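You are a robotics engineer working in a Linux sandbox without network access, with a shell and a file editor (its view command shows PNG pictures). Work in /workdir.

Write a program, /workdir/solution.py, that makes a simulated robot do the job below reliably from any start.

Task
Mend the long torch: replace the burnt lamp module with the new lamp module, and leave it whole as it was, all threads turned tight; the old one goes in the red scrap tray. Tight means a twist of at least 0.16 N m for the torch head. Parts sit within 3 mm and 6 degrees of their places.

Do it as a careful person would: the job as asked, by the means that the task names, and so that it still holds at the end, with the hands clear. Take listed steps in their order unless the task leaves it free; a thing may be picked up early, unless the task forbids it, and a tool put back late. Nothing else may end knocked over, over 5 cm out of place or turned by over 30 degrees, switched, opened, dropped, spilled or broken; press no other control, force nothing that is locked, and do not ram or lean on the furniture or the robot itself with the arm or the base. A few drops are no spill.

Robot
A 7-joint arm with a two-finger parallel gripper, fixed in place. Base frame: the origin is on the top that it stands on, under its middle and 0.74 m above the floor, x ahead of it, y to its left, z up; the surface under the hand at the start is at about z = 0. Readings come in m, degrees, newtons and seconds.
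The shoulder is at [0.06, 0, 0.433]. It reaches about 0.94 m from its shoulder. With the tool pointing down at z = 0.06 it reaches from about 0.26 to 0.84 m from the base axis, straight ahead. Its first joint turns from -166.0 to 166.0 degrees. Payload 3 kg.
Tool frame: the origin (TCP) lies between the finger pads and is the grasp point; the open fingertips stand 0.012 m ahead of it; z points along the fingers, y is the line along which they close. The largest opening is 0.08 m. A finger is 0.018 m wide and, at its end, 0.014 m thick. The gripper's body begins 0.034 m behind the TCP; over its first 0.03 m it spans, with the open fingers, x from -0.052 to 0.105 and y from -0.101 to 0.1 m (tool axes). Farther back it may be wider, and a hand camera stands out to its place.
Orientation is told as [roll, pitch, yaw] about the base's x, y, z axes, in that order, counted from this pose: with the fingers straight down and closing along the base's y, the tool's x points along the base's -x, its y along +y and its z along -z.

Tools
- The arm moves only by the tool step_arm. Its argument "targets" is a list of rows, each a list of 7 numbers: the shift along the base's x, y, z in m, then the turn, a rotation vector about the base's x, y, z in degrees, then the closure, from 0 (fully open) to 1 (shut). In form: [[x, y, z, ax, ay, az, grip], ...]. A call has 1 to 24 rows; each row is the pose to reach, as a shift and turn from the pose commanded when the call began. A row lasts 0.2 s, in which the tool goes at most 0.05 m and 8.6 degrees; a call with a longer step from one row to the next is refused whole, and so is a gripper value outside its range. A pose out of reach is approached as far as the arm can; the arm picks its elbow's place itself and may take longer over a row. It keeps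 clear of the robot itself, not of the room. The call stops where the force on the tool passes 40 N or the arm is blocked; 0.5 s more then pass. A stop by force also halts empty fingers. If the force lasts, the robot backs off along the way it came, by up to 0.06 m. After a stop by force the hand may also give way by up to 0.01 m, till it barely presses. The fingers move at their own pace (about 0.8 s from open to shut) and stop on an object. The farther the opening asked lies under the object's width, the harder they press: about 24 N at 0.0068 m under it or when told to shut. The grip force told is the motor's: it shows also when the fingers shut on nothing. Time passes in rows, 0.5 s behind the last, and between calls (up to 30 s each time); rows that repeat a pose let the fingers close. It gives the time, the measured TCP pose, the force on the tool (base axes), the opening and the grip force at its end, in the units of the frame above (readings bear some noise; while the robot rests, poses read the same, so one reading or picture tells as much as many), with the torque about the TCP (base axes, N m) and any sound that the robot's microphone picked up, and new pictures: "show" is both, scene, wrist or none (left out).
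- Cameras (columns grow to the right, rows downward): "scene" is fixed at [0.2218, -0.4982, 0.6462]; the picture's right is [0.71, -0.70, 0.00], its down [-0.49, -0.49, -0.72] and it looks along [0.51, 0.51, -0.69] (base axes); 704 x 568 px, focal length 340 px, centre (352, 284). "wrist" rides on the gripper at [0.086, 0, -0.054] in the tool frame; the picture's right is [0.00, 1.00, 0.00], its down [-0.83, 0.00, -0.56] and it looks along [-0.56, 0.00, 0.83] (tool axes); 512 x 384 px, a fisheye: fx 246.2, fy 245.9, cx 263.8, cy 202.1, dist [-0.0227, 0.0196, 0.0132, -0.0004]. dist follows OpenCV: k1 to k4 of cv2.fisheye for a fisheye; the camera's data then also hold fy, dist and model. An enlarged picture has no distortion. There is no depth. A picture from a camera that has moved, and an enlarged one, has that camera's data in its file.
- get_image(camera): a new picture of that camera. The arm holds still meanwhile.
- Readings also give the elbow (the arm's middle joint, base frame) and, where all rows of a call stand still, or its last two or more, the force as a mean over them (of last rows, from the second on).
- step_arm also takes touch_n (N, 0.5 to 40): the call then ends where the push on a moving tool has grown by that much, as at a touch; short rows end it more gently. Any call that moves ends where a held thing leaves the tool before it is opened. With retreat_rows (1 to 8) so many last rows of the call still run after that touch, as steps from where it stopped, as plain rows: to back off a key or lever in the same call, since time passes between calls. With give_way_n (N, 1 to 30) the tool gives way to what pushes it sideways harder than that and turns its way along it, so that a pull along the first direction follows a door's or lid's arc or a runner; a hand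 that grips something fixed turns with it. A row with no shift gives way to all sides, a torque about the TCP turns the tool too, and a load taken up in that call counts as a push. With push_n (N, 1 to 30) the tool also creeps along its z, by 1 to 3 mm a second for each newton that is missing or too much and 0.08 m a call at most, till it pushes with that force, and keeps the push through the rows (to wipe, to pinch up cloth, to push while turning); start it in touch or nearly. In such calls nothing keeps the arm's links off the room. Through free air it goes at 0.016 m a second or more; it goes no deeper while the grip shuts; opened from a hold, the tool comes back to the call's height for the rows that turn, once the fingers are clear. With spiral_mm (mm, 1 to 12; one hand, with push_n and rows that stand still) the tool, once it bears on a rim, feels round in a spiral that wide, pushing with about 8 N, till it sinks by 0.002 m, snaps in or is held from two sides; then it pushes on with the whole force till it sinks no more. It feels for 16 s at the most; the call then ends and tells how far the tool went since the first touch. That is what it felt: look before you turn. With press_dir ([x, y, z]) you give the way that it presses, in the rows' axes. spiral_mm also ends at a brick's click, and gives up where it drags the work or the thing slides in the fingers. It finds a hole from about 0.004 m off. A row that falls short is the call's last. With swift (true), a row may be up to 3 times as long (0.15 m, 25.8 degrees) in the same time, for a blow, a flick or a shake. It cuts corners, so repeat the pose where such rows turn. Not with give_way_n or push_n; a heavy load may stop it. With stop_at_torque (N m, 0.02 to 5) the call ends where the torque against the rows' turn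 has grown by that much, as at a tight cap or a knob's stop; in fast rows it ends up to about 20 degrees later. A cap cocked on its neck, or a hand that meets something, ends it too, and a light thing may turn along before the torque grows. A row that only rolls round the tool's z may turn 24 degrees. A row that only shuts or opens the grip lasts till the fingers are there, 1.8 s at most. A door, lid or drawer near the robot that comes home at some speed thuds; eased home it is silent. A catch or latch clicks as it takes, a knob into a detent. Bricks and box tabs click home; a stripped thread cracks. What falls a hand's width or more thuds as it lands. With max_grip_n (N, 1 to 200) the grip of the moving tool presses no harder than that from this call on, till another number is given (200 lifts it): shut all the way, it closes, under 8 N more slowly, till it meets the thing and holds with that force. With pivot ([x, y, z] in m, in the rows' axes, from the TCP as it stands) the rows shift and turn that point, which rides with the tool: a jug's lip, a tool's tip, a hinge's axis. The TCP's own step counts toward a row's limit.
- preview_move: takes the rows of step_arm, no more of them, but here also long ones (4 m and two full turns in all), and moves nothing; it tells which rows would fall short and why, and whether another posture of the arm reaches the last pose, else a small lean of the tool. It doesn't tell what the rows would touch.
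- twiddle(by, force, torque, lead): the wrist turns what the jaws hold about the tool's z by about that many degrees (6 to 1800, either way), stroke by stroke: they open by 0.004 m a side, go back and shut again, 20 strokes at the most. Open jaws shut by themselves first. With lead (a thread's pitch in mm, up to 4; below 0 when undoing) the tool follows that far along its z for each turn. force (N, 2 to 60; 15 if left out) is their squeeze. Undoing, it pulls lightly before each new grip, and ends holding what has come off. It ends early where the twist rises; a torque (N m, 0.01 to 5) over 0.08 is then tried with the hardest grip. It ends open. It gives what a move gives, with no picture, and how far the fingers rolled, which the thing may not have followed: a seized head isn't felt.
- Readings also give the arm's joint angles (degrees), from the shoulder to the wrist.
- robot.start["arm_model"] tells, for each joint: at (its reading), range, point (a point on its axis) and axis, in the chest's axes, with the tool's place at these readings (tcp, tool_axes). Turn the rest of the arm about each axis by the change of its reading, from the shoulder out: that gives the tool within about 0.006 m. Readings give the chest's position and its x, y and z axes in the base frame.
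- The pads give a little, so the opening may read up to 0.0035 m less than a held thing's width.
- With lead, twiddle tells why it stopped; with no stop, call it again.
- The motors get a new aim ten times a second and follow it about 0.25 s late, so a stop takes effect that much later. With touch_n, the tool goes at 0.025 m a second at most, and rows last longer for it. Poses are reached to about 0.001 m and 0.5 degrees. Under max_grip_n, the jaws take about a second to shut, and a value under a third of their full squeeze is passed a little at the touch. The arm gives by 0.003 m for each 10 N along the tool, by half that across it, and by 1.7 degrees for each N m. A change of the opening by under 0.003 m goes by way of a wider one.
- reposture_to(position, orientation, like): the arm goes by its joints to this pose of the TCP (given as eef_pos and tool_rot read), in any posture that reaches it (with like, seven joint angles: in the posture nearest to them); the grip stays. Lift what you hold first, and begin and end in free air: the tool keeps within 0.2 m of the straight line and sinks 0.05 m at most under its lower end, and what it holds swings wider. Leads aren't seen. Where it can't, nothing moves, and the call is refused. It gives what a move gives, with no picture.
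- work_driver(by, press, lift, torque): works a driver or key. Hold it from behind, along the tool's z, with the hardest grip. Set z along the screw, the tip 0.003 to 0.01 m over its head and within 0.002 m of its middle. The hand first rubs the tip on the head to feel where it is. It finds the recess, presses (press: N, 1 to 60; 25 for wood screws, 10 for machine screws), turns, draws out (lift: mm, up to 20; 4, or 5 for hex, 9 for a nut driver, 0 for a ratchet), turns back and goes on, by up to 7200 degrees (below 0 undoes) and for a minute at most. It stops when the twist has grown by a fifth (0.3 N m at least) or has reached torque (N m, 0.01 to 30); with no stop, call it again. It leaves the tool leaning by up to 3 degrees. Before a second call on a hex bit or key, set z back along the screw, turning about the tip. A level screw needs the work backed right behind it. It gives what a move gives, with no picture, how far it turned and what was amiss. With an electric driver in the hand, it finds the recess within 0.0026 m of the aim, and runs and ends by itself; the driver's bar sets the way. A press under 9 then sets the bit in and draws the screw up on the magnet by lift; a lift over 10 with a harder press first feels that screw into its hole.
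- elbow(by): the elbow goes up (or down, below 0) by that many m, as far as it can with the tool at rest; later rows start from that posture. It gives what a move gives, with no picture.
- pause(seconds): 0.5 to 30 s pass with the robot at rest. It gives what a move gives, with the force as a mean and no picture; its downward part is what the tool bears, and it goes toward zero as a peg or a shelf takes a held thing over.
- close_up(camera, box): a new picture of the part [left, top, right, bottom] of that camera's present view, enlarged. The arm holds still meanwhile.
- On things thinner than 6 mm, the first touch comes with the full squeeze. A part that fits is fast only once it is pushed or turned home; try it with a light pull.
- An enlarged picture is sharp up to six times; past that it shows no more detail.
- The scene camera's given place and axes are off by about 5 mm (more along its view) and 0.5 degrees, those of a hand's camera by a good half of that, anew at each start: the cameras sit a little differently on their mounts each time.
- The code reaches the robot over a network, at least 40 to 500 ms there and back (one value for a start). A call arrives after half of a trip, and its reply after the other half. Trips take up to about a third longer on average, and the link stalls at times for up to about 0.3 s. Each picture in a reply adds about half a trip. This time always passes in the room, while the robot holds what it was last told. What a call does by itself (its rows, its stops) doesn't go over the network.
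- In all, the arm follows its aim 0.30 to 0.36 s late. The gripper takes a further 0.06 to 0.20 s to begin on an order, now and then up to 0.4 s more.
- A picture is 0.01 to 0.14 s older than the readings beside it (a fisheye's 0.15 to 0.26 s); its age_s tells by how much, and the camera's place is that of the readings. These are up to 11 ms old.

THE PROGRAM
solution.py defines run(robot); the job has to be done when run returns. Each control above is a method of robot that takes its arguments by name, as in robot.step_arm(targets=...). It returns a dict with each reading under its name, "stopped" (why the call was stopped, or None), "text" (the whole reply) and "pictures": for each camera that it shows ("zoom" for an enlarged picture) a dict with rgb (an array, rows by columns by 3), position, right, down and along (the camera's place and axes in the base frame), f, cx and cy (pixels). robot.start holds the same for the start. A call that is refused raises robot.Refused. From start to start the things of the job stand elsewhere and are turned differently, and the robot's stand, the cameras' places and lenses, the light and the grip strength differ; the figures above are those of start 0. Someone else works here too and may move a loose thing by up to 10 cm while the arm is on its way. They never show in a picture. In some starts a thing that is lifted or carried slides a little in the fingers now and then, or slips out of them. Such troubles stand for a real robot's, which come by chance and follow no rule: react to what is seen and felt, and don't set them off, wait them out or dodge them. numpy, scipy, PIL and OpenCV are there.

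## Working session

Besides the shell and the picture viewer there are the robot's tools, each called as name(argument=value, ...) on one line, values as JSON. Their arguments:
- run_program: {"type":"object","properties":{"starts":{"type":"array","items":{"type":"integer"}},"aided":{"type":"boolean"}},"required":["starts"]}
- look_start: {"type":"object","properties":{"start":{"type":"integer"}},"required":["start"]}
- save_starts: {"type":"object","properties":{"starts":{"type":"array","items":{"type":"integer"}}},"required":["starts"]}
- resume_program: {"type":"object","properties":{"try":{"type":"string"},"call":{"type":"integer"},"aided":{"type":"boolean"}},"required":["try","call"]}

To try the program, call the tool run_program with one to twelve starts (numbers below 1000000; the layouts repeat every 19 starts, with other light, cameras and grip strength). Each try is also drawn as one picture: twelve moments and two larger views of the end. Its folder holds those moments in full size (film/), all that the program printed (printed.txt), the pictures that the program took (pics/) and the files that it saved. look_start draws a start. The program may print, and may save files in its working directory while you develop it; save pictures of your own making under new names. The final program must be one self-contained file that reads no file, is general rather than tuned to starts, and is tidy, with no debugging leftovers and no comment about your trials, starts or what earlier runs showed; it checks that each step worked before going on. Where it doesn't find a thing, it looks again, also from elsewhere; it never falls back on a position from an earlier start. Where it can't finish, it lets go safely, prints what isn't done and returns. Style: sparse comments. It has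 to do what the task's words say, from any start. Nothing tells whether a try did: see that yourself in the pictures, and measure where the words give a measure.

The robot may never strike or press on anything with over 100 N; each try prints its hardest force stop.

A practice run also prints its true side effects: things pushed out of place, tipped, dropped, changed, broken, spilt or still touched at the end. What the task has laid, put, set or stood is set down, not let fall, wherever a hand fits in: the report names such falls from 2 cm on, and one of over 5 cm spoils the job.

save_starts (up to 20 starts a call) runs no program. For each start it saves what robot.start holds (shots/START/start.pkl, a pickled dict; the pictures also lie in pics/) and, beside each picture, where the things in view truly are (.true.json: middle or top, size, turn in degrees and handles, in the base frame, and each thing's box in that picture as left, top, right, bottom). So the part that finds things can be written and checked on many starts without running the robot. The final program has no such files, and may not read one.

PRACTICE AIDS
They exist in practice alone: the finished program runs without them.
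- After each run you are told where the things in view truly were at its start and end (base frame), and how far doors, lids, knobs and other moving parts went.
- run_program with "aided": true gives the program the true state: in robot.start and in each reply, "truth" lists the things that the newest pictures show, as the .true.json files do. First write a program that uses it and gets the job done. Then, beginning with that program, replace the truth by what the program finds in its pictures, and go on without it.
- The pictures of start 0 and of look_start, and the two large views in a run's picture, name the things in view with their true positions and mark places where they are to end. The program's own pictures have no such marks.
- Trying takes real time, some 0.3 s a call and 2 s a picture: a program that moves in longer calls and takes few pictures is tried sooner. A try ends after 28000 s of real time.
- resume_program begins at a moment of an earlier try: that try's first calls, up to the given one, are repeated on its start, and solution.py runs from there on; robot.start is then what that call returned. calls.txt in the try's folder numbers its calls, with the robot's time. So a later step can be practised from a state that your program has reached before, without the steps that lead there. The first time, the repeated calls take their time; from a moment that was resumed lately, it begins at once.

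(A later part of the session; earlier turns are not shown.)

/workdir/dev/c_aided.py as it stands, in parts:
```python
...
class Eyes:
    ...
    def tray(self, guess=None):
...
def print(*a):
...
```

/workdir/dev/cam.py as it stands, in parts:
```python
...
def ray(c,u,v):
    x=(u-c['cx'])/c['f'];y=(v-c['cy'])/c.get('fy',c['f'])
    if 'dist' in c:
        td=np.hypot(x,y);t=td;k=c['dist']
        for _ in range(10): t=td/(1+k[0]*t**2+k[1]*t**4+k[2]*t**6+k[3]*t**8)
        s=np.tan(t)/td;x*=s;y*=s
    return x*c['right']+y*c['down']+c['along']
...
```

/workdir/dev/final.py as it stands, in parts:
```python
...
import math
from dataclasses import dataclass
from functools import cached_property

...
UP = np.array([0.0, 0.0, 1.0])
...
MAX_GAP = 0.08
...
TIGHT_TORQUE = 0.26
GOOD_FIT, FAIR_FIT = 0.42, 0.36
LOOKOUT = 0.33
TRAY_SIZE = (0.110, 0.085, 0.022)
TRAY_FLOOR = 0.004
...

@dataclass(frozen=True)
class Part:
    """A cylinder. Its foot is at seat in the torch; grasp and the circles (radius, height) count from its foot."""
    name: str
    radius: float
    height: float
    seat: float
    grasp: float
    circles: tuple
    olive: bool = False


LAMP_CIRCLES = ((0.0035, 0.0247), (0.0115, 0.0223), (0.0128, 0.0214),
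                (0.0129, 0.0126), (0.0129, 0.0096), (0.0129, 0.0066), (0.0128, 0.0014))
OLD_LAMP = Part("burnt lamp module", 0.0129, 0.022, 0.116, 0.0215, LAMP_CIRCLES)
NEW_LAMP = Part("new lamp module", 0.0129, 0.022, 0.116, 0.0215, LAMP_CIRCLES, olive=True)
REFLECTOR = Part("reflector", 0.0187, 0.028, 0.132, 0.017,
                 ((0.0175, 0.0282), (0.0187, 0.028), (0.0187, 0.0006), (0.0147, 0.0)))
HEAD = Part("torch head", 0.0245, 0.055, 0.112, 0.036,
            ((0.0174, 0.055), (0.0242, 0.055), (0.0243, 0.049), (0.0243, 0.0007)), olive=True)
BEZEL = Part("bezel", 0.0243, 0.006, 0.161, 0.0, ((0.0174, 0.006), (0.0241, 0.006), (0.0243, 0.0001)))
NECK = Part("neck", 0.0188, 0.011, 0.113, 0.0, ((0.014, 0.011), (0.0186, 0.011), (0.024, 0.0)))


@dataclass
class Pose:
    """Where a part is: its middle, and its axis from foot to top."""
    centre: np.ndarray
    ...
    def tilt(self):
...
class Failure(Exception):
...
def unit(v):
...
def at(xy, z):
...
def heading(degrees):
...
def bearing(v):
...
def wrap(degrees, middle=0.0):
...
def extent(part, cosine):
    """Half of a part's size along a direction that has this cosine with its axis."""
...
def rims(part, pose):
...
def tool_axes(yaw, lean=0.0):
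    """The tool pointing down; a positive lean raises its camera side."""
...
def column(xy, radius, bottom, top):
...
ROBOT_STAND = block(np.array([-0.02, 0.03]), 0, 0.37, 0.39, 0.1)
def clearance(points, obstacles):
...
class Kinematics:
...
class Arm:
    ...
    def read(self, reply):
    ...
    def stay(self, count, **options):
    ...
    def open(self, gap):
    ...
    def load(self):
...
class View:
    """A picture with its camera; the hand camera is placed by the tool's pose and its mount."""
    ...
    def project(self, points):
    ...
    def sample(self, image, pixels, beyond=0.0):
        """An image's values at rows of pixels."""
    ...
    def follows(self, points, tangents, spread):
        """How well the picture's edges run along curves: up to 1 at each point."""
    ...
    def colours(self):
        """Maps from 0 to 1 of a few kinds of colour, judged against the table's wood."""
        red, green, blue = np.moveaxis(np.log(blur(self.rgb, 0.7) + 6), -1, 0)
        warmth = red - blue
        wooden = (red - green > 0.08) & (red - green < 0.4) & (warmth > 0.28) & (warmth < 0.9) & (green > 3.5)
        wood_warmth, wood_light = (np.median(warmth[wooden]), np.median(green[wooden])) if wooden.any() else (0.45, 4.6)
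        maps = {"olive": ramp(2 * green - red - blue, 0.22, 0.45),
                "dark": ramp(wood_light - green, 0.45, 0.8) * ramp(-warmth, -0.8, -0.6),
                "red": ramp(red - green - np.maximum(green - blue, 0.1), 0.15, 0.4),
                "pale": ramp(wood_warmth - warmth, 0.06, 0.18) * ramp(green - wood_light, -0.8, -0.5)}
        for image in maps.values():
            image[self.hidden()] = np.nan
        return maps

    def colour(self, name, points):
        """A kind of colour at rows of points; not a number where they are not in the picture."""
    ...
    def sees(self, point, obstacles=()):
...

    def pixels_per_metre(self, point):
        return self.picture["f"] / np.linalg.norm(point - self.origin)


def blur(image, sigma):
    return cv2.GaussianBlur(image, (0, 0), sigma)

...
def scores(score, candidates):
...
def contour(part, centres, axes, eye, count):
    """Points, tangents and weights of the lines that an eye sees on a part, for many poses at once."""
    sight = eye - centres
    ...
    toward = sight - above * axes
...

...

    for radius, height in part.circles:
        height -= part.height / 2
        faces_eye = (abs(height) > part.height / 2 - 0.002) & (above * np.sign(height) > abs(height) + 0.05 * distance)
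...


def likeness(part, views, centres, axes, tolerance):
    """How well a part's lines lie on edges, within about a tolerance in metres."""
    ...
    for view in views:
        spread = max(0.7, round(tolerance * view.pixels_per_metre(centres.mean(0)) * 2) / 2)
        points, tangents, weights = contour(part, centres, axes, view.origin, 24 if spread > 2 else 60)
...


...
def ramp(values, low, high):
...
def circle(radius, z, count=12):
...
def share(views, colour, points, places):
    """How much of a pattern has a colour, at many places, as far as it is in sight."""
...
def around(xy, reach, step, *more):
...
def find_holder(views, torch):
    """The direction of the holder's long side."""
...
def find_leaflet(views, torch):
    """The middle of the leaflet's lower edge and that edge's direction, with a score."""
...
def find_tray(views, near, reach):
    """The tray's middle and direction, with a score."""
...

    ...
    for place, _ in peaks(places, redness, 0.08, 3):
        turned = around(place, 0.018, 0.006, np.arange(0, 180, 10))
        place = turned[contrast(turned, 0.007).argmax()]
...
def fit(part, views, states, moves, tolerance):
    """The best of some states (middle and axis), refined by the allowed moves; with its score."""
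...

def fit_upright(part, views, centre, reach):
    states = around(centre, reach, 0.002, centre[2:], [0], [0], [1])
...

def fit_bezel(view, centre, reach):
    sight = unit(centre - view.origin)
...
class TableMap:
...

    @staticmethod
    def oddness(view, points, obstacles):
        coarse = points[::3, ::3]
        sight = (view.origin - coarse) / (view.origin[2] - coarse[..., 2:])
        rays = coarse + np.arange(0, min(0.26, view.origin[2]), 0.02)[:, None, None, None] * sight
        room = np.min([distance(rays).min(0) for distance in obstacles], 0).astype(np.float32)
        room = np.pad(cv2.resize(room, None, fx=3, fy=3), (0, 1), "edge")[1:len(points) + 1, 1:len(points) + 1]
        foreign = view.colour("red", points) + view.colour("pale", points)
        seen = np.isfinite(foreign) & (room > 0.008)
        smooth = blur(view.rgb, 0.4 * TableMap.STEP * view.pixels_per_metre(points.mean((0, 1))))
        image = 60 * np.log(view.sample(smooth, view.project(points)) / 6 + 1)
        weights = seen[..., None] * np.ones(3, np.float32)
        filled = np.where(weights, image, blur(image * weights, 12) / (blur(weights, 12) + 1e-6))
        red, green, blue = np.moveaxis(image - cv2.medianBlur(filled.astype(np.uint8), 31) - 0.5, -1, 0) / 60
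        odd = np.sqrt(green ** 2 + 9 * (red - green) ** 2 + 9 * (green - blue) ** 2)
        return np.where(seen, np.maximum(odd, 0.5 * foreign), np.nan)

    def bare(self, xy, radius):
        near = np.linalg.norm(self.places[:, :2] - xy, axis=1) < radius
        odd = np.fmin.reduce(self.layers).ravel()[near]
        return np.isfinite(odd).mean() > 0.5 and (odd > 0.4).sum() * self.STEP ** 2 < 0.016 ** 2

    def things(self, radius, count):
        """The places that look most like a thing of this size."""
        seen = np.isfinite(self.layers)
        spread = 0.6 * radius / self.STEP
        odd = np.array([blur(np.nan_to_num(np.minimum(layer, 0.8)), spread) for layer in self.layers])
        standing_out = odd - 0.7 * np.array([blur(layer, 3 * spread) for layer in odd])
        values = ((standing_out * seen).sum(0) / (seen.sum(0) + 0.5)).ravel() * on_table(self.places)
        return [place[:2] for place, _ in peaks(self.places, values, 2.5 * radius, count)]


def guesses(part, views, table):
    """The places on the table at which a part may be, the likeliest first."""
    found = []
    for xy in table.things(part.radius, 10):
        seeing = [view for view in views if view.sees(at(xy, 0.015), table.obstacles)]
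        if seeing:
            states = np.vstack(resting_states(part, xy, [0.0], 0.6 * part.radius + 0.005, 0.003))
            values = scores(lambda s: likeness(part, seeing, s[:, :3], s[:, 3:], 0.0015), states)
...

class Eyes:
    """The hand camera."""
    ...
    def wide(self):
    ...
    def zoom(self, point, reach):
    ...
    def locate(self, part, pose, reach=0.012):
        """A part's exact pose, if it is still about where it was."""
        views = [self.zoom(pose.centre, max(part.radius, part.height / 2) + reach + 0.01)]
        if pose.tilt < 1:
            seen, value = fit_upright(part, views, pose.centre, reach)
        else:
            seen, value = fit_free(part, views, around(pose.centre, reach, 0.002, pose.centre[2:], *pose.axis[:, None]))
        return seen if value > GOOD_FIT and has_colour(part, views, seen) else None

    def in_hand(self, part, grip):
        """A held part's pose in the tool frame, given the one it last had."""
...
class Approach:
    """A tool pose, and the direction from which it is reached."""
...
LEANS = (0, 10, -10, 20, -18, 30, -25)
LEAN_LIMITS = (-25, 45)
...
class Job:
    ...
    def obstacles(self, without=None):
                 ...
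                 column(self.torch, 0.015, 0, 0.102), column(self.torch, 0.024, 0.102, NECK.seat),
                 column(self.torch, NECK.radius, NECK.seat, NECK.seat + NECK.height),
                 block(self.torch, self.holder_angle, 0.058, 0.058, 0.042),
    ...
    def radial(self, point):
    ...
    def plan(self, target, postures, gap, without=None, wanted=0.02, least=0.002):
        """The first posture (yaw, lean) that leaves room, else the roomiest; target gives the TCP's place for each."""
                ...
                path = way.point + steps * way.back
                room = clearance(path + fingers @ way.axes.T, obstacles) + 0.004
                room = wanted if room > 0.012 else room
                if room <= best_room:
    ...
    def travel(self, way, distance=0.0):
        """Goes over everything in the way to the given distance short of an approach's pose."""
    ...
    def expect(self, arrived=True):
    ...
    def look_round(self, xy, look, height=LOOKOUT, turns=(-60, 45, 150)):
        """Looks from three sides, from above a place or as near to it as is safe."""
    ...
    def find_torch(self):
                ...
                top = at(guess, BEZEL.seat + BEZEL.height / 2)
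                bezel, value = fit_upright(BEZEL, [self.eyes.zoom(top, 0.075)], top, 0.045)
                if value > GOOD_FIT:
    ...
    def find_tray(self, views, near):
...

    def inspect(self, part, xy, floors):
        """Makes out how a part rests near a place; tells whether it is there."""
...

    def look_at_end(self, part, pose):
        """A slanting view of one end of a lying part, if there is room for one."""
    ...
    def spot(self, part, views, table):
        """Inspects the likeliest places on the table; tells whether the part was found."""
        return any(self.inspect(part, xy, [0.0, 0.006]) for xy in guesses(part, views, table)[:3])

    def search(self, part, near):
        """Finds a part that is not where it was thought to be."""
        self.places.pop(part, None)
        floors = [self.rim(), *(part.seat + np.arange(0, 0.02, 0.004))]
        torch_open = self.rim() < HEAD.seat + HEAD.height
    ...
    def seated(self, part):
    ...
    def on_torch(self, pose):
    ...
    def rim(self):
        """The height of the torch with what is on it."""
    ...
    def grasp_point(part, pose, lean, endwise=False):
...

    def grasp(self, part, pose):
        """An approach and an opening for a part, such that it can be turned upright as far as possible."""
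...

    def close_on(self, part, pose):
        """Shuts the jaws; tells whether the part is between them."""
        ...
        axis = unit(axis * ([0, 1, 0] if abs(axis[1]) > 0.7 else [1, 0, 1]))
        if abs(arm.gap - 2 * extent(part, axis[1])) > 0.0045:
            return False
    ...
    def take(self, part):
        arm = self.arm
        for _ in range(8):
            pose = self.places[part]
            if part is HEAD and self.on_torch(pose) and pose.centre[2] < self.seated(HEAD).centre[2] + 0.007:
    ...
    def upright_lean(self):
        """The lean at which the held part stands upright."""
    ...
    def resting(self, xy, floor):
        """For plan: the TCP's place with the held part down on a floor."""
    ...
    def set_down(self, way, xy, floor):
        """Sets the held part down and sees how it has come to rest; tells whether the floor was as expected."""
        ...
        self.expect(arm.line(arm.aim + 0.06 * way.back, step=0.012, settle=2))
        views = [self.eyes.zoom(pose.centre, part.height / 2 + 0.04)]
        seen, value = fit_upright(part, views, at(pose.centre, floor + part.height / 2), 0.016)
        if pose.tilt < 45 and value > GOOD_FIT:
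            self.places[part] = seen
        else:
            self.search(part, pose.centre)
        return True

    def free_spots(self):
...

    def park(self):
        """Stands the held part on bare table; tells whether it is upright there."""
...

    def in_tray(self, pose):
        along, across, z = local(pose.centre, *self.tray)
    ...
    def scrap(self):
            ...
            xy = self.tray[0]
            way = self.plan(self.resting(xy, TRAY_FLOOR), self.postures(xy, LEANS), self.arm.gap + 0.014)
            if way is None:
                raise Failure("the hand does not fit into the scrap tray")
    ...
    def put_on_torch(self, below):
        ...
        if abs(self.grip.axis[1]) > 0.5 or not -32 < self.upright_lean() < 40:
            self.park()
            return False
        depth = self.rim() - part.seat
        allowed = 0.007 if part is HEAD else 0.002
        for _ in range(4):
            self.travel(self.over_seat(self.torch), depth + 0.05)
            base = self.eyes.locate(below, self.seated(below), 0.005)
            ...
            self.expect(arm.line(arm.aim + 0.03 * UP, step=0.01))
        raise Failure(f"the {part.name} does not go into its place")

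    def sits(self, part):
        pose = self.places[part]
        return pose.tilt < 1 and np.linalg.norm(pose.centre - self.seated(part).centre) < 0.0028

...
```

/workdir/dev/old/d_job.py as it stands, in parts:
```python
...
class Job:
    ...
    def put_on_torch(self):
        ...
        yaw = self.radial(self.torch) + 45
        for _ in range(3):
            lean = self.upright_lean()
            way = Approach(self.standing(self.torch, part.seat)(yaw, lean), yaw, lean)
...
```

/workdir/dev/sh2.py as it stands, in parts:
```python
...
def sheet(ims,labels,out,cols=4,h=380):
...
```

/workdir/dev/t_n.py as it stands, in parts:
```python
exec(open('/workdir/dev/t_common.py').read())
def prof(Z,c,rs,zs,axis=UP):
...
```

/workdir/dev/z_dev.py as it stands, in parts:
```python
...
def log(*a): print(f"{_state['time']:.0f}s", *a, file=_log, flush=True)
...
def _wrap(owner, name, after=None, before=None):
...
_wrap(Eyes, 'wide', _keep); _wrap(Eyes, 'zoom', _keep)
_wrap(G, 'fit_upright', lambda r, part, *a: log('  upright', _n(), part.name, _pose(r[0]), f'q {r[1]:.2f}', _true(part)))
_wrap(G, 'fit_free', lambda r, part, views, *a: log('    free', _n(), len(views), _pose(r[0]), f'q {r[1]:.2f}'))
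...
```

```bash
cd /workdir; cat > dev/ed.py <<'EOF'
def sub(p,a,b):
    s=open(p).read(); assert s.count(a)==1,(p,a,s.count(a)); open(p,'w').write(s.replace(a,b))
def cut(p,a,z,b):
    s=open(p).read(); i=s.index(a); j=s.index(z,i); open(p,'w').write(s[:i]+b+s[j:])
A,B,F,D,Z=['/workdir/dev/'+n+'.py' for n in ('a_core','b_view','b2_find','d_job','z_dev')]
EOF
python3 - <<'EOF'
exec(open('/workdir/dev/ed.py').read())
sub(A,'from dataclasses import dataclass\n','from dataclasses import dataclass, replace\n')
cut(A,'@dataclass(frozen=True)\nclass Part','@dataclass\nclass Pose','''@dataclass(frozen=True)
class Part:
    """A cylinder whose foot is at seat in the torch. Its other heights count from its foot."""
    name: str
    radius: float
    height: float
    seat: float
    grasp: float
    rims: tuple  # heights of its two edges
    rings: tuple  # radius and height of other circles that show on it
    colour: str = None

    @property
    def plain(self):
        return replace(self, rings=())


NEW_LAMP = Part("new lamp module", 0.0128, 0.0228, 0.116, 0.0215, (0.0014, 0.0214),
                ((0.0115, 0.0223), (0.0035, 0.0247)), "olive")
OLD_LAMP = replace(NEW_LAMP, name="burnt lamp module", colour="dim")
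REFLECTOR = Part("reflector", 0.0187, 0.028, 0.132, 0.017, (0.0006, 0.028), ((0.0175, 0.0282), (0.0142, 0.0)))
HEAD = Part("torch head", 0.0243, 0.055, 0.112, 0.036, (0.0007, 0.055), ((0.0174, 0.055), (0.0243, 0.049)), "olive")
BEZEL = Part("bezel", 0.0242, 0.006, 0.161, 0.0, (0.0001, 0.006), ((0.0174, 0.006),))
NECK = Part("neck", 0.0194, 0.0115, 0.113, 0.0, (0.0115,), ((0.0141, 0.0115), (0.024, 0.0)))


''')
sub(B,'    for radius, height in part.circles:\n','    for radius, height in [*((part.radius, height) for height in part.rims), *part.rings]:\n')
sub(B,'''        maps = {"olive": ramp(2 * green - red - blue, 0.22, 0.45),
                "dark": ramp(wood_light - green, 0.45, 0.8) * ramp(-warmth, -0.8, -0.6),''','''        dim = ramp(wood_light - green, 0.45, 0.8)
        maps = {"olive": ramp(2 * green - red - blue, 0.22, 0.45),
                "dim": dim,
                "dark": dim * ramp(-warmth, -0.8, -0.6),''')
cut(F,'def fit_upright','def fit_bezel','''def fit_nearby(part, views, pose, reach):
    """A part's pose, if it has only been shifted and turned on its floor."""
    moves = np.vstack([np.eye(6)[:2], np.r_[np.zeros(3), 50 * np.cross(UP, pose.axis)]])
    states = around(pose.centre, reach, 0.002, pose.centre[2:], *pose.axis[:, None])
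    return fit(part, views, states, moves[:2 if abs(pose.axis[2]) == 1 else 3], 0.001)


def resting_states(part, xy, floors, tilt, reach):
    """The states of a plain cylinder that rests near a place at a tilt."""
    cos, sin = heading(tilt)[:2]
    turn = 180 if tilt == 90 else 360
    angles = np.linspace(0, turn, max(1, round(turn / 15 * sin)), endpoint=False)
    return np.vstack([around(xy, reach, 0.2 * part.radius, np.array(floors) + extent(part, cos),
                             *(sin * heading(angle) + cos * UP)[:, None]) for angle in angles])


def best_state(part, views, states):
    values = scores(lambda s: likeness(part.plain, views, s[:, :3], s[:, 3:], 0.1 * part.radius), states)
    return states[values.argmax()], values.max()


def fit_free(part, views, states):
    """The pose of a part's plain outline, which does not tell its top from its foot."""
    state, _ = best_state(part, views, states)
    aside = unit(np.cross(state[3:], [0.3, 0.9, 0.1]))
    swings = np.c_[np.zeros((2, 3)), np.array([aside, np.cross(state[3:], aside)]) / part.radius]
    return fit(part.plain, views, state[None], np.vstack([np.eye(6)[:3], swings]), 0.1 * part.radius)


def end_marks(part, views, pose):
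    """How clearly the rings on a part's end faces show where a pose would have them."""
    side = unit(np.cross(pose.axis, [0.3, 0.9, 0.1]))
    ring = circle(1, 0, 48)[None, :, :2] @ [side, np.cross(pose.axis, side)]
    total, weights = 0.0, 0.01
    for view in views:
        for radius, height in part.rings:
            middle = pose.centre + (height - part.height / 2) * pose.axis
            facing = unit(view.origin - middle) @ pose.axis * np.sign(height - part.height / 2)
            if radius < part.radius and facing > 0:
                spread = view.spread(0.0003, middle)
                clearness = view.follows(middle + radius * ring, np.cross(pose.axis, ring), spread).mean()
                total, weights = total + facing ** 2 * (clearness - 0.25), weights + facing ** 2
    return total / weights


def has_colour(part, views, pose):
    """Whether the side of a part that faces the cameras looks as it should."""
    if part.colour is None:
        return True
    values = []
    for view in views:
        sight = view.origin - pose.centre
        side = pose.centre + part.radius * unit(sight - sight @ pose.axis * pose.axis)
        values.append(view.colour(part.colour, side + np.linspace(-0.3, 0.3, 7)[None, :, None] * part.height * pose.axis))
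    values = np.hstack(values)
    return not np.isfinite(values).any() or np.nanmean(values) > 0.3


def settled(part, pose):
    """A pose without the small errors of a part that rests squarely on a known floor."""
    if abs(pose.axis[2]) > 0.99:
        axis = np.sign(pose.axis[2]) * UP
    elif abs(pose.axis[2]) < 0.1:
        axis = unit(pose.axis * [1, 1, 0])
    else:
        return pose
    lowest = pose.centre[2] - extent(part, axis[2])
    floor = min((0.0, TRAY_FLOOR, part.seat), key=lambda z: abs(z - lowest))
    return Pose(pose.centre + (floor - lowest if abs(floor - lowest) < 0.003 else 0) * UP, axis)


''')
sub(B,'''    def pixels_per_metre(self, point):
        return self.picture["f"] / np.linalg.norm(point - self.origin)
''','''    def pixels_per_metre(self, point):
        return self.picture["f"] / np.linalg.norm(point - self.origin)

    def spread(self, tolerance, point):
        return max(0.7, round(tolerance * self.pixels_per_metre(point) * 2) / 2)
''')
sub(B,'max(0.7, round(tolerance * view.pixels_per_metre(centres.mean(0)) * 2) / 2)','view.spread(tolerance, centres.mean(0))')
cut(F,'def guesses','class Eyes','''def guesses(part, views, table, tray):
    """The places on the table or in the tray at which a part may be, the likeliest first."""
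    found = []
    for xy, reach in [(tray, 0.05 - part.radius), *((xy, 0.6 * part.radius + 0.005) for xy in table.things(part.radius))]:
        seeing = [view for view in views if view.sees(at(xy, 0.015), table.obstacles)]
        if seeing:
            states = np.vstack([resting_states(part, xy, [0.002], tilt, reach) for tilt in (0, 90)])
            found.append(best_state(part, seeing, states))
    return [state[:2] for state, _ in sorted(found, key=lambda guess: -guess[1])]


''')
sub(F,'def things(self, radius, count):','def things(self, radius):')
sub(F,'2.5 * radius, count)]','2.5 * radius, 10)]')
cut(F,'''        if pose.tilt < 1:
            seen, value = fit_upright(part, views''','''        return seen if value''','''        seen, value = fit_nearby(part, views, pose, reach)
''')
sub(F,"return seen if value > GOOD_FIT and has_colour(part, views, seen) else None","return seen if value > FAIR_FIT and (part is OLD_LAMP or has_colour(part, views, seen)) else None")
sub(F,'around(place, 0.018, 0.006, np.arange(0, 180, 10))','around(place, 0.031, 0.006, np.arange(0, 180, 10))')
sub(D,'fit_upright(BEZEL, [self.eyes.zoom(top, 0.075)], top, 0.045)','fit_nearby(BEZEL, [self.eyes.zoom(top, 0.075)], Pose(top, UP), 0.045)')
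cut(D,'    def inspect','    def look_at_end','''    def could_rest(self, part, pose):
        lowest = pose.centre[2] - extent(part, pose.axis[2])
        if self.on_torch(pose):
            return lowest > part.seat - 0.003
        return -0.004 < lowest < 0.014 and clearance(pose.centre, self.obstacles()) > 0.005

    def make_out(self, part, views, xy, floors):
        """The plain outline of a part that rests near a place, or None."""
        fits = [fit_free(part, views, resting_states(part, xy, floors, tilt, 0.012)) for tilt in (0, 20, 45, 70, 90)]
        fits = [(pose, value) for pose, value in fits if self.could_rest(part, pose) and has_colour(part, views, pose)]
        pose, value = max(fits, key=lambda found: found[1], default=(None, 0))
        return pose if value > GOOD_FIT else None

    def inspect(self, part, xy, floors=(0.0, 0.006)):
        """Notes how a part rests near a place; tells whether it is there."""
        point, obstacles = at(xy, floors[0] + part.radius), self.obstacles()
        views = self.look_round(xy, lambda: self.eyes.zoom(point, part.height / 2 + 0.035), LOOKOUT - 0.02)
        views = [view for view in views if view.sees(point, obstacles)]
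        pose = self.make_out(part, views, xy, floors) if len(views) > 1 else None
        if pose is None:
            return False
        self.places[part] = pose
        if abs(pose.axis[2]) < 0.7 and part is not OLD_LAMP:
            views += self.look_at_end(part, pose)
        pose = max(pose, Pose(pose.centre, -pose.axis), key=lambda either: end_marks(part, views, either))
        self.places[part] = settled(part, pose)
        return True

''')
sub(D,'self.inspect(part, xy, [0.0, 0.006]) for xy in guesses(part, views, table)[:3])','self.inspect(part, xy) for xy in guesses(part, views, table, self.tray[0])[:3])')
sub(D,'floors = [self.rim(), *(part.seat + np.arange(0, 0.02, 0.004))]','floors = np.arange(part.seat, self.rim() + 0.005, 0.005)')
sub(D,'''        views = [self.eyes.zoom(pose.centre, part.height / 2 + 0.04)]
        seen, value = fit_upright(part, views, at(pose.centre, floor + part.height / 2), 0.016)
        if pose.tilt < 45 and value > GOOD_FIT:
            self.places[part] = seen
        else:
            self.search(part, pose.centre)
''','''        seen = self.eyes.locate(part, Pose(at(pose.centre, floor + part.height / 2), UP), 0.016)
        if seen and pose.tilt < 45:
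            self.places[part] = seen
        elif not self.inspect(part, pose.centre):
            self.search(part, pose.centre)
''')
sub(D,'column(self.torch, NECK.radius, NECK.seat','column(self.torch, 0.021, NECK.seat')
sub(Z,"_wrap(G, 'fit_upright', lambda r, part, *a: log('  upright'","_wrap(G, 'fit_nearby', lambda r, part, *a: log('  nearby'")
EOF
cat > dev/t_common.py <<'EOF'
import sys,glob,pickle,time,dataclasses
for f in ['a_core','b_view','b2_find','d_job']: exec(open(f'/workdir/dev/{f}.py').read())
sys.path.insert(0,'/workdir/dev'); from sh2 import sheet, load
NAMES = {HEAD: 'torch head', REFLECTOR: 'reflector', OLD_LAMP: 'burnt lamp module', NEW_LAMP: 'lamp module'}
def draw(view,part,pose,gain=1.0,im=None,col=(0,255,255)):
    if im is None: im=np.clip(255*(view.rgb/255)**0.7*gain,0,255).astype(np.uint8).copy()
    p,t,w=contour(part,pose.centre[None],pose.axis[None],view.origin,40)
    for u,ww in zip(view.project(p)[0],w[0]):
        if ww>0: cv2.circle(im,(int(u[0]*16),int(u[1]*16)),16,col,-1,cv2.LINE_AA,4)
    return im
def V(s,mount=None): return View(s['picture'],s['tool'],s['mount'] if mount is None else mount)
START=pickle.load(open('/workdir/shots/0/start.pkl','rb'))
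def scene(S):
    W=[V(S[i],S[-1]['mount']) for i,s in enumerate(S) if s['tag']=='survey'][:3]
    j=Job.__new__(Job); j.torch=np.array(S[3]['true']['torch head']['centre'][:2]); j.holder_angle=find_holder(W,j.torch); j.leaflet=find_leaflet(W,j.torch)[0]; j.tray=find_tray(W,j.torch,0.45)[0]
    j.places={}; j.kinematics=Kinematics(START); j.held=None; j.walls=None
    return j,W
def P(p): return None if p is None else f"{(p.centre*1000).round(1).tolist()} t{p.tilt:.0f} d{bearing(p.axis):.0f}"
EOF
cat > dev/t_mo.py <<'EOF'
exec(open('/workdir/dev/t_common.py').read())
import re
for run in sys.argv[1:]:
    S=load(run); j,W=scene(S); part=NEW_LAMP; seen=0
    byname={p.name:p for p in NAMES}; last=None; todo=[]
    for l in open(f'/workdir/runs/{run}/log.txt'):
        m=re.search(r'SEARCH (.*?) \[',l)
        if m: part=byname[m[1]]
        m=re.search(r'free #(\d+)',l)
        if m and int(m[1])!=last and S[int(m[1])]['tag']=='inspect': last=int(m[1]); todo.append((last,part))
    done=[]
    for i,part in todo:
        s=S[i]; pt=s['args'][0]
        if any(p is part and np.linalg.norm(pt-x)<0.004 for p,x in done): continue
        done.append((part,pt))
        j.places={p:Pose(np.array(s['true'][n]['centre']),UP) for p,n in NAMES.items() if p is not part and n in s['true']}
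        idx=[k for k in range(i-4,i+1) if S[k]['tag']=='inspect' and len(S[k]['args'])>1 and np.allclose(S[k]['args'][0],pt)]
        Z=[V(S[k]) for k in idx]; Z=[z for z in Z if z.sees(pt,j.obstacles())]
        if len(Z)<2: continue
        floors=np.arange(part.seat,j.rim()+0.005,0.005) if pt[2]>0.1 else (0,0.006); t0=time.time()
        fits=[fit_free(part,Z,resting_states(part,pt,floors,t,0.012)) for t in (0,20,45,70,90)]
        raw=max(q for p,q in fits)
        fits=[(p,q) for p,q in fits if j.could_rest(part,p) and has_colour(part,Z,p)]
        p,q=max(fits,key=lambda f:f[1],default=(None,0)); t=s['true'][NAMES[part]]
        there=np.linalg.norm(np.array(t['centre'])-pt)<0.03
        mk=[round(end_marks(part,Z,x),2) for x in (p,Pose(p.centre,-p.axis))] if p else None
        print(run[-2:],i,part.name[:9],'THERE' if there else 'no   ',len(Z),f'raw {raw:.2f} q {q:.2f}',*((P(p),np.array(mk),t['centre'],t.get('tilt'),t.get('yaw')) if there or q>0.33 else ()),f'{time.time()-t0:.0f}s',flush=True)
EOF
(OMP_NUM_THREADS=1 python3 dev/t_mo.py 012_start65 012_start64 012_start63 > /tmp/a.txt 2>&1 &  OMP_NUM_THREADS=1 python3 dev/t_mo.py 012_start66 012_start42 012_start48 > /tmp/b.txt 2>&1; wait); cat /tmp/a.txt /tmp/b.txt
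```

```text
65 13 new lamp  THERE 3 raw 0.64 q 0.64 [73.8, -283.8, 10.4] t2 d64 [0.36 0.  ] [0.074, -0.284, 0.012] 0 -173.0 3s
65 26 burnt lam THERE 3 raw 0.73 q 0.73 [220.1, -283.9, 132.6] t40 d50 [0.3 0. ] [0.221, -0.283, 0.133] 40 -80.0 3s
65 32 burnt lam no    2 raw 0.16 q 0.08 3s
65 35 burnt lam no    3 raw 0.16 q 0.15 3s
65 48 burnt lam no    2 raw 0.22 q 0.00 2s
65 51 burnt lam no    3 raw 0.19 q 0.19 4s
65 54 burnt lam no    2 raw 0.22 q 0.00 3s
65 60 burnt lam no    3 raw 0.23 q 0.23 3s
65 63 burnt lam no    3 raw 0.15 q 0.00 4s
65 66 burnt lam no    3 raw 0.24 q 0.21 5s
65 73 burnt lam no    2 raw 0.47 q 0.34 [191.1, 173.2, 14.9] t18 d29 [-0.15  0.  ] [0.221, -0.283, 0.133] 40 -80.0 4s
64 13 new lamp  THERE 3 raw 0.61 q 0.61 [614.7, -149.6, 8.8] t3 d155 [0.19 0.  ] [0.615, -0.15, 0.012] 0 52.0 5s
64 20 torch hea THERE 3 raw 0.56 q 0.56 [469.1, -147.8, 24.5] t90 d96 [0.12 0.06] [0.469, -0.147, 0.025] 90 7.0 5s
64 32 torch hea THERE 3 raw 0.60 q 0.60 [403.1, -92.9, 24.3] t90 d36 [ 0.01 -0.06] [0.404, -0.093, 0.025] 90 -53.0 4s
64 41 torch hea THERE 3 raw 0.63 q 0.63 [354.7, -149.0, 25.3] t89 d28 [0.07 0.08] [0.355, -0.149, 0.025] 90 -62.0 4s
64 68 reflector THERE 3 raw 0.60 q 0.60 [410.7, 57.3, 14.0] t1 d131 [0.52 0.24] [0.411, 0.057, 0.014] 0 -61.0 3s
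64 115 reflector THERE 3 raw 0.61 q 0.61 [410.9, 57.3, 13.5] t2 d117 [0.54 0.25] [0.411, 0.057, 0.014] 0 -61.0 5s
63 13 new lamp  THERE 3 raw 0.60 q 0.60 [446.2, 247.8, 10.3] t2 d-143 [0.3 0. ] [0.446, 0.248, 0.012] 0 -48.0 6s
63 25 reflector THERE 3 raw 0.73 q 0.73 [445.0, 129.1, 14.0] t1 d-144 [-0.1   0.42] [0.445, 0.129, 0.014] 180 -47.0 3s
63 53 reflector THERE 3 raw 0.74 q 0.74 [445.5, 129.2, 12.4] t1 d-166 [-0.14  0.41] [0.445, 0.129, 0.014] 180 -47.0 4s
66 13 new lamp  THERE 3 raw 0.62 q 0.62 [456.1, 301.0, 11.1] t3 d-63 [0.26 0.  ] [0.456, 0.301, 0.012] 0 18.0 3s
66 33 new lamp  THERE 3 raw 0.62 q 0.62 [459.0, 299.2, 10.7] t2 d-78 [0.31 0.  ] [0.459, 0.3, 0.012] 0 33.0 4s
66 40 new lamp  THERE 3 raw 0.45 q 0.45 [439.8, 267.5, 13.5] t90 d164 [0.1  0.16] [0.441, 0.267, 0.013] 90 74.0 3s
66 43 new lamp  no    3 raw 0.57 q 0.00 3s
66 46 new lamp  no    3 raw 0.22 q 0.00 4s
66 49 new lamp  no    3 raw 0.42 q 0.00 4s
66 55 new lamp  THERE 3 raw 0.48 q 0.48 [439.7, 267.2, 12.4] t90 d164 [0.12 0.14] [0.441, 0.267, 0.013] 90 74.0 3s
66 68 new lamp  THERE 3 raw 0.47 q 0.47 [439.5, 267.5, 13.4] t89 d164 [0.15 0.16] [0.441, 0.267, 0.013] 90 74.0 4s
66 71 new lamp  no    3 raw 0.14 q 0.00 5s
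66 74 new lamp  no    3 raw 0.24 q 0.00 6s
66 84 new lamp  no    2 raw 0.22 q 0.00 3s
66 88 new lamp  no    2 raw 0.21 q 0.00 3s
66 98 new lamp  no    2 raw 0.26 q 0.00 4s
66 101 new lamp  THERE 3 raw 0.48 q 0.48 [439.9, 267.3, 12.8] t90 d164 [0.12 0.15] [0.441, 0.267, 0.013] 90 74.0 5s
66 108 new lamp  no    2 raw 0.30 q 0.30 4s
66 115 new lamp  no    2 raw 0.22 q 0.22 2s
42 13 new lamp  THERE 3 raw 0.61 q 0.61 [546.4, -133.3, 8.7] t3 d57 [0.31 0.  ] [0.546, -0.133, 0.012] 0 -171.0 6s
42 17 torch hea no    3 raw 0.59 q 0.59 [356.7, -45.3, 143.8] t1 d56 [0.51 0.  ] [0.356, -0.045, 0.144] 0 20.0 6s
42 30 reflector THERE 2 raw 0.59 q 0.59 [355.7, -483.9, 12.5] t1 d-175 [0.03 0.24] [0.356, -0.484, 0.014] 180 14.0 2s
42 54 reflector THERE 2 raw 0.58 q 0.58 [355.9, -485.7, 11.2] t1 d-97 [-0.04  0.25] [0.356, -0.484, 0.014] 180 14.0 3s
48 13 new lamp  THERE 3 raw 0.62 q 0.62 [281.9, 387.3, 9.9] t3 d103 [0.3 0. ] [0.282, 0.387, 0.012] 0 12.0 5s
48 33 new lamp  THERE 3 raw 0.60 q 0.60 [361.9, 372.4, 9.3] t3 d80 [0.31 0.  ] [0.362, 0.372, 0.012] 0 15.0 5s
48 45 reflector THERE 3 raw 0.64 q 0.64 [101.1, 342.5, 13.4] t1 d169 [0.51 0.28] [0.101, 0.343, 0.014] 0 41.0 3s
```

```bash
cd /workdir; python3 - <<'EOF'
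exec(open('/workdir/dev/ed.py').read())
sub(A,'GOOD_FIT, FAIR_FIT = 0.42, 0.36\n','GOOD_FIT = 0.39\n')
sub(F,'value > FAIR_FIT','value > GOOD_FIT')
sub(D,'''        self.places[part] = pose
        if abs(pose.axis[2]) < 0.7 and part is not OLD_LAMP:
            views += self.look_at_end(part, pose)
        pose = max(pose, Pose(pose.centre, -pose.axis), key=lambda either: end_marks(part, views, either))
        self.places[part] = settled(part, pose)
        return True
''','''        if pose.tilt > 45 and part is not OLD_LAMP:
            self.places[part] = pose
            views += self.look_at_end(part, pose)
            pose, _ = fit_free(part, views, np.r_[pose.centre, pose.axis][None])
        both = (settled(part, Pose(pose.centre, sign * pose.axis)) for sign in (1, -1))
        self.places[part] = max(both, key=lambda either: end_marks(part, views, either))
        return True
''')
sub(D,'''                room = clearance(path + fingers @ way.axes.T, obstacles) + 0.004
''','''                tips = path + fingers @ way.axes.T
                room = clearance(tips, obstacles) + 0.004 if tips[..., 2].min() > 0.001 else 0
''')
cut(D,'    def grasp(self','    def close_on','''    @staticmethod
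    def righting_postures(pose, low=LEAN_LIMITS[0], high=LEAN_LIMITS[1]):
        """The postures from which leaning the other way raises a lying part."""
        return [(bearing(pose.axis) + 180, low), (bearing(pose.axis), high)]

    def grasp_choices(self, part, pose):
        """Sets of postures for a part, those from which it can be righted farthest first."""
        def across(turns):
            return [(bearing(pose.axis) + turn + end, lean) for turn in turns for lean in LEANS for end in (0, 180)]

        if pose.tilt > 170 and part is not OLD_LAMP:
            yield self.postures(pose.centre, LEAN_LIMITS), False
            yield self.postures(pose.centre, (-18, 38)), False
        if not 10 < pose.tilt < 170:
            yield self.postures(pose.centre, LEANS), False
            return
        if pose.tilt > 45 and part is not OLD_LAMP:
            yield self.righting_postures(pose), False
            yield self.righting_postures(pose, -18, 42), False
        yield across((0, 12, -12)), False
        if 60 < pose.tilt < 120:
            yield across((90, 78, 102)), True
        yield across((24, -24)), False

    def grasp(self, part, pose):
        """An approach and an opening for taking a part."""
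        slack = 0.016 if part.radius < 0.015 else 0.024
        if pose.tilt == 0 and self.on_torch(pose):
            return Approach(self.grasp_point(part, pose, 0), self.radial(pose.centre) + 30), 2 * part.radius + slack
        for least, slack in ((0.006, slack), (0.001, 0.011)):
            for postures, endwise in self.grasp_choices(part, pose):
                gap = slack + (part.height + 0.004 if endwise else 2 * part.radius)
                way = self.plan(lambda _, lean: self.grasp_point(part, pose, lean, endwise), postures, gap,
                                without=part, least=least)
                if way:
                    return way, min(gap, MAX_GAP)
        raise Failure(f"the hand does not fit round the {part.name}")

''')
sub(D,'''        if abs(arm.gap - 2 * extent(part, axis[1])) > 0.0045:''','''        if abs(arm.gap - 2 * extent(part, axis[1])) > 0.005:''')
cut(D,'    def park(self)','    def in_tray','''    def leads_on(self, xy, yaw, lean):
        """Whether the held part, set down like this, stands or lies so that it can be righted next."""
        part, axis = self.held, tool_axes(yaw, lean) @ self.grip.axis
        if abs(axis[2]) > 0.8:
            return True
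        pose = Pose(at(xy, part.radius), unit(axis * [1, 1, 0]))
        return bool(self.plan(lambda _, lean: self.grasp_point(part, pose, lean), self.righting_postures(pose),
                              2 * part.radius + 0.024, least=0.015))

    def park(self):
        """Stands the held part on bare table; tells whether it is upright there."""
        part, taken = self.held, []
        self.expect(self.arm.stay(2))
        self.grip = self.eyes.in_hand(part, self.grip)
        for lean in np.clip(self.upright_lean(), *LEAN_LIMITS) * np.array([1, 0.85, 0.5]):
            for xy in self.free_spots():
                if len(taken) > 4 or any(np.linalg.norm(xy - other) < 0.07 for other in taken):
                    continue
                postures = (posture for posture in self.postures(xy, [lean])[::2] if self.leads_on(xy, *posture))
                way = self.plan(self.resting(xy, 0), postures, self.arm.gap + 0.024, least=0.016)
                if way:
                    self.travel(way, 0.07)
                    tray_there = share([self.eyes.wide()], "red", circle(0.04, 0.01), at(xy, 0)[None])[0] > 0.2
                    if not tray_there and self.set_down(way, xy, 0):
                        return self.places[part].tilt == 0
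                    taken.append(xy)
        raise Failure(f"there is no free place for the {part.name}")

''')
sub(D,'return pose.tilt < 1 and np.linalg.norm(pose.centre - self.seated','return pose.tilt == 0 and np.linalg.norm(pose.centre - self.seated')
sub(D,'''            way = self.plan(self.resting(xy, TRAY_FLOOR), self.postures(xy, LEANS), self.arm.gap + 0.014)
''','''            leans = sorted(LEANS, key=lambda lean: abs(wrap(4 * (lean - self.upright_lean()))))
            way = self.plan(self.resting(xy, TRAY_FLOOR), self.postures(xy, leans), self.arm.gap + 0.014)
''')
sub(D,'''        raise Failure(f"the {part.name} does not go into its place")
''','''        self.park()
        return False
''')
sub(D,'''        for _ in range(4):
            self.travel(self.over_seat''','''        for _ in range(3):
            self.travel(self.over_seat''')
sub(D,'''        for _ in range(8):
            try:''','''        for _ in range(10):
            try:''')
EOF
cat > dev/t_mc.py <<'EOF'
exec(open('/workdir/dev/t_common.py').read())
import collections
rng=np.random.default_rng(int(sys.argv[1])); R=collections.defaultdict(list)
for run in sys.argv[2:]:
    S=load(run); j,W=scene(S)
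    for n in range(36):
        part=(NEW_LAMP,REFLECTOR,HEAD)[n%3]; j.places={}
        while True:
            d=rng.uniform(0.04,0.22); xy=j.torch+d*heading(rng.uniform(0,360))[:2]
            kind=rng.choice(['lie','lie','up','inv']); axis={'lie':heading(rng.uniform(0,360)),'up':UP,'inv':-UP}[kind]
            pose=Pose(at(xy,extent(part,axis[2])),axis)
            if clearance(np.vstack([rims(part,pose),pose.centre]),j.obstacles())>0: break
        t0=time.time()
        try: way,gap=j.grasp(part,pose); res='full' if kind=='up' or way.lean in(-25,45,-18,38,42) else 'part'
        except Failure: res='none'; print(run[-2:],part.name,kind,f'd {d:.3f}',P(pose),'leaflet',round(float(j.obstacles()[1](pose.centre)),3),'stand',round(float(ROBOT_STAND(pose.centre)),3),'tray',round(float(j.obstacles()[-1](pose.centre)),3),f'{time.time()-t0:.0f}s')
        R[kind,'near' if d<0.1 else 'far'].append(res)
for k in sorted(R): print(k,collections.Counter(R[k]))
EOF
(OMP_NUM_THREADS=1 python3 dev/t_mc.py 1 012_start65 012_start64 012_start63 > /tmp/a.txt 2>&1 &  OMP_NUM_THREADS=1 python3 dev/t_mc.py 2 012_start66 012_start42 012_start48 > /tmp/b.txt 2>&1; wait); cat /tmp/a.txt /tmp/b.txt
```

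```text
65 reflector lie d 0.077 [214.1, -207.6, 18.7] t90 d-90 leaflet 0.148 stand 0.065 tray 0.138 4s
65 new lamp module up d 0.072 [162.6, -240.2, 11.4] t0 d0 leaflet 0.188 stand 0.075 tray 0.123 14s
65 reflector lie d 0.084 [216.4, -200.3, 18.7] t90 d26 leaflet 0.146 stand 0.062 tray 0.145 2s
65 reflector lie d 0.112 [188.5, -176.2, 18.7] t90 d-55 leaflet 0.172 stand 0.026 tray 0.173 4s
65 new lamp module up d 0.096 [144.2, -225.7, 11.4] t0 d0 leaflet 0.205 stand 0.061 tray 0.145 18s
(np.str_('inv'), 'far') Counter({'full': 25, 'part': 1})
(np.str_('inv'), 'near') Counter({'full': 5, 'part': 2})
(np.str_('lie'), 'far') Counter({'full': 22, 'part': 18, 'none': 1})
(np.str_('lie'), 'near') Counter({'part': 11, 'full': 3, 'none': 2})
(np.str_('up'), 'far') Counter({'full': 11})
(np.str_('up'), 'near') Counter({'full': 5, 'none': 2})
66 reflector lie d 0.060 [404.1, 276.7, 18.7] t90 d-61 leaflet 0.089 stand 0.245 tray 0.124 2s
42 new lamp module lie d 0.215 [234.8, 132.7, 12.8] t90 d-96 leaflet 0.046 stand 0.07 tray 0.296 5s
42 new lamp module lie d 0.152 [204.0, -38.0, 12.8] t90 d88 leaflet 0.179 stand 0.039 tray 0.176 3s
48 new lamp module up d 0.069 [205.6, 257.1, 11.4] t0 d0 leaflet 0.192 stand 0.052 tray 0.2 15s
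48 reflector lie d 0.101 [174.8, 238.4, 18.7] t90 d-38 leaflet 0.214 stand 0.017 tray 0.235 3s
(np.str_('inv'), 'far') Counter({'full': 23, 'part': 5})
(np.str_('inv'), 'near') Counter({'full': 6, 'part': 2})
(np.str_('lie'), 'far') Counter({'full': 21, 'part': 16, 'none': 3})
(np.str_('lie'), 'near') Counter({'part': 9, 'none': 1, 'full': 1})
(np.str_('up'), 'far') Counter({'full': 15})
(np.str_('up'), 'near') Counter({'full': 5, 'none': 1})
```

```bash
cd /workdir; cat > dev/t_w.py <<'EOF'
exec(open('/workdir/dev/t_common.py').read())
ims=[];ls=[]
for run in sys.argv[1:]:
    S=load(run); j,W=scene(S); j.places={p:j.seated(p) for p in (OLD_LAMP,REFLECTOR,HEAD)}
    pl=around(j.torch,0.6,0.003,[0.0]); n=round(len(pl)**.5); pts=pl.reshape(n,n,3)
    acc=[];neu=[]
    for v in W:
        im=v.sample(v.rgb,v.project(pts),np.nan); ok=np.isfinite(v.colour('red',pts)); im[~ok]=np.nan; acc.append(im)
        neu.append(v.colour('grey',pts) if 'grey' in v.colours else ok*0)
    m=np.nan_to_num(np.nanmedian(acc,0)); 
    g=np.nan_to_num(np.fmin.reduce(neu),nan=0.5)[...,None]*np.ones(3)*255
    for a in (m,g):
        a=a.copy(); ob=np.min([d(pts+[0,0,0.001]) for d in j.obstacles()],0); a[abs(ob)<0.002]=(0,255,255); a[abs(np.linalg.norm(pts[...,:2]-j.torch,axis=-1)-0.28)<0.002]=(255,0,255)
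        ims.append(a[::-1,::-1]); ls.append(run[-2:])
sheet(ims,ls,'/workdir/v/s.png',4,400)
EOF
python3 - <<'EOF'
exec(open('/workdir/dev/ed.py').read())
sub(B,'''        dim = ramp(wood_light - green, 0.45, 0.8)
''','''        dim, grey = ramp(wood_light - green, 0.45, 0.8), ramp(wood_warmth - warmth, 0.06, 0.18)
''')
sub(B,'''                "pale": ramp(wood_warmth - warmth, 0.06, 0.18) * ramp''','''                "grey": grey,
                "pale": grey * ramp''')
EOF
python3 dev/t_w.py 012_start{39,42,48,50,62,63,64,65} 2>&1 | grep -v Warn
```

```text
  m=np.nan_to_num(np.nanmedian(acc,0));
```

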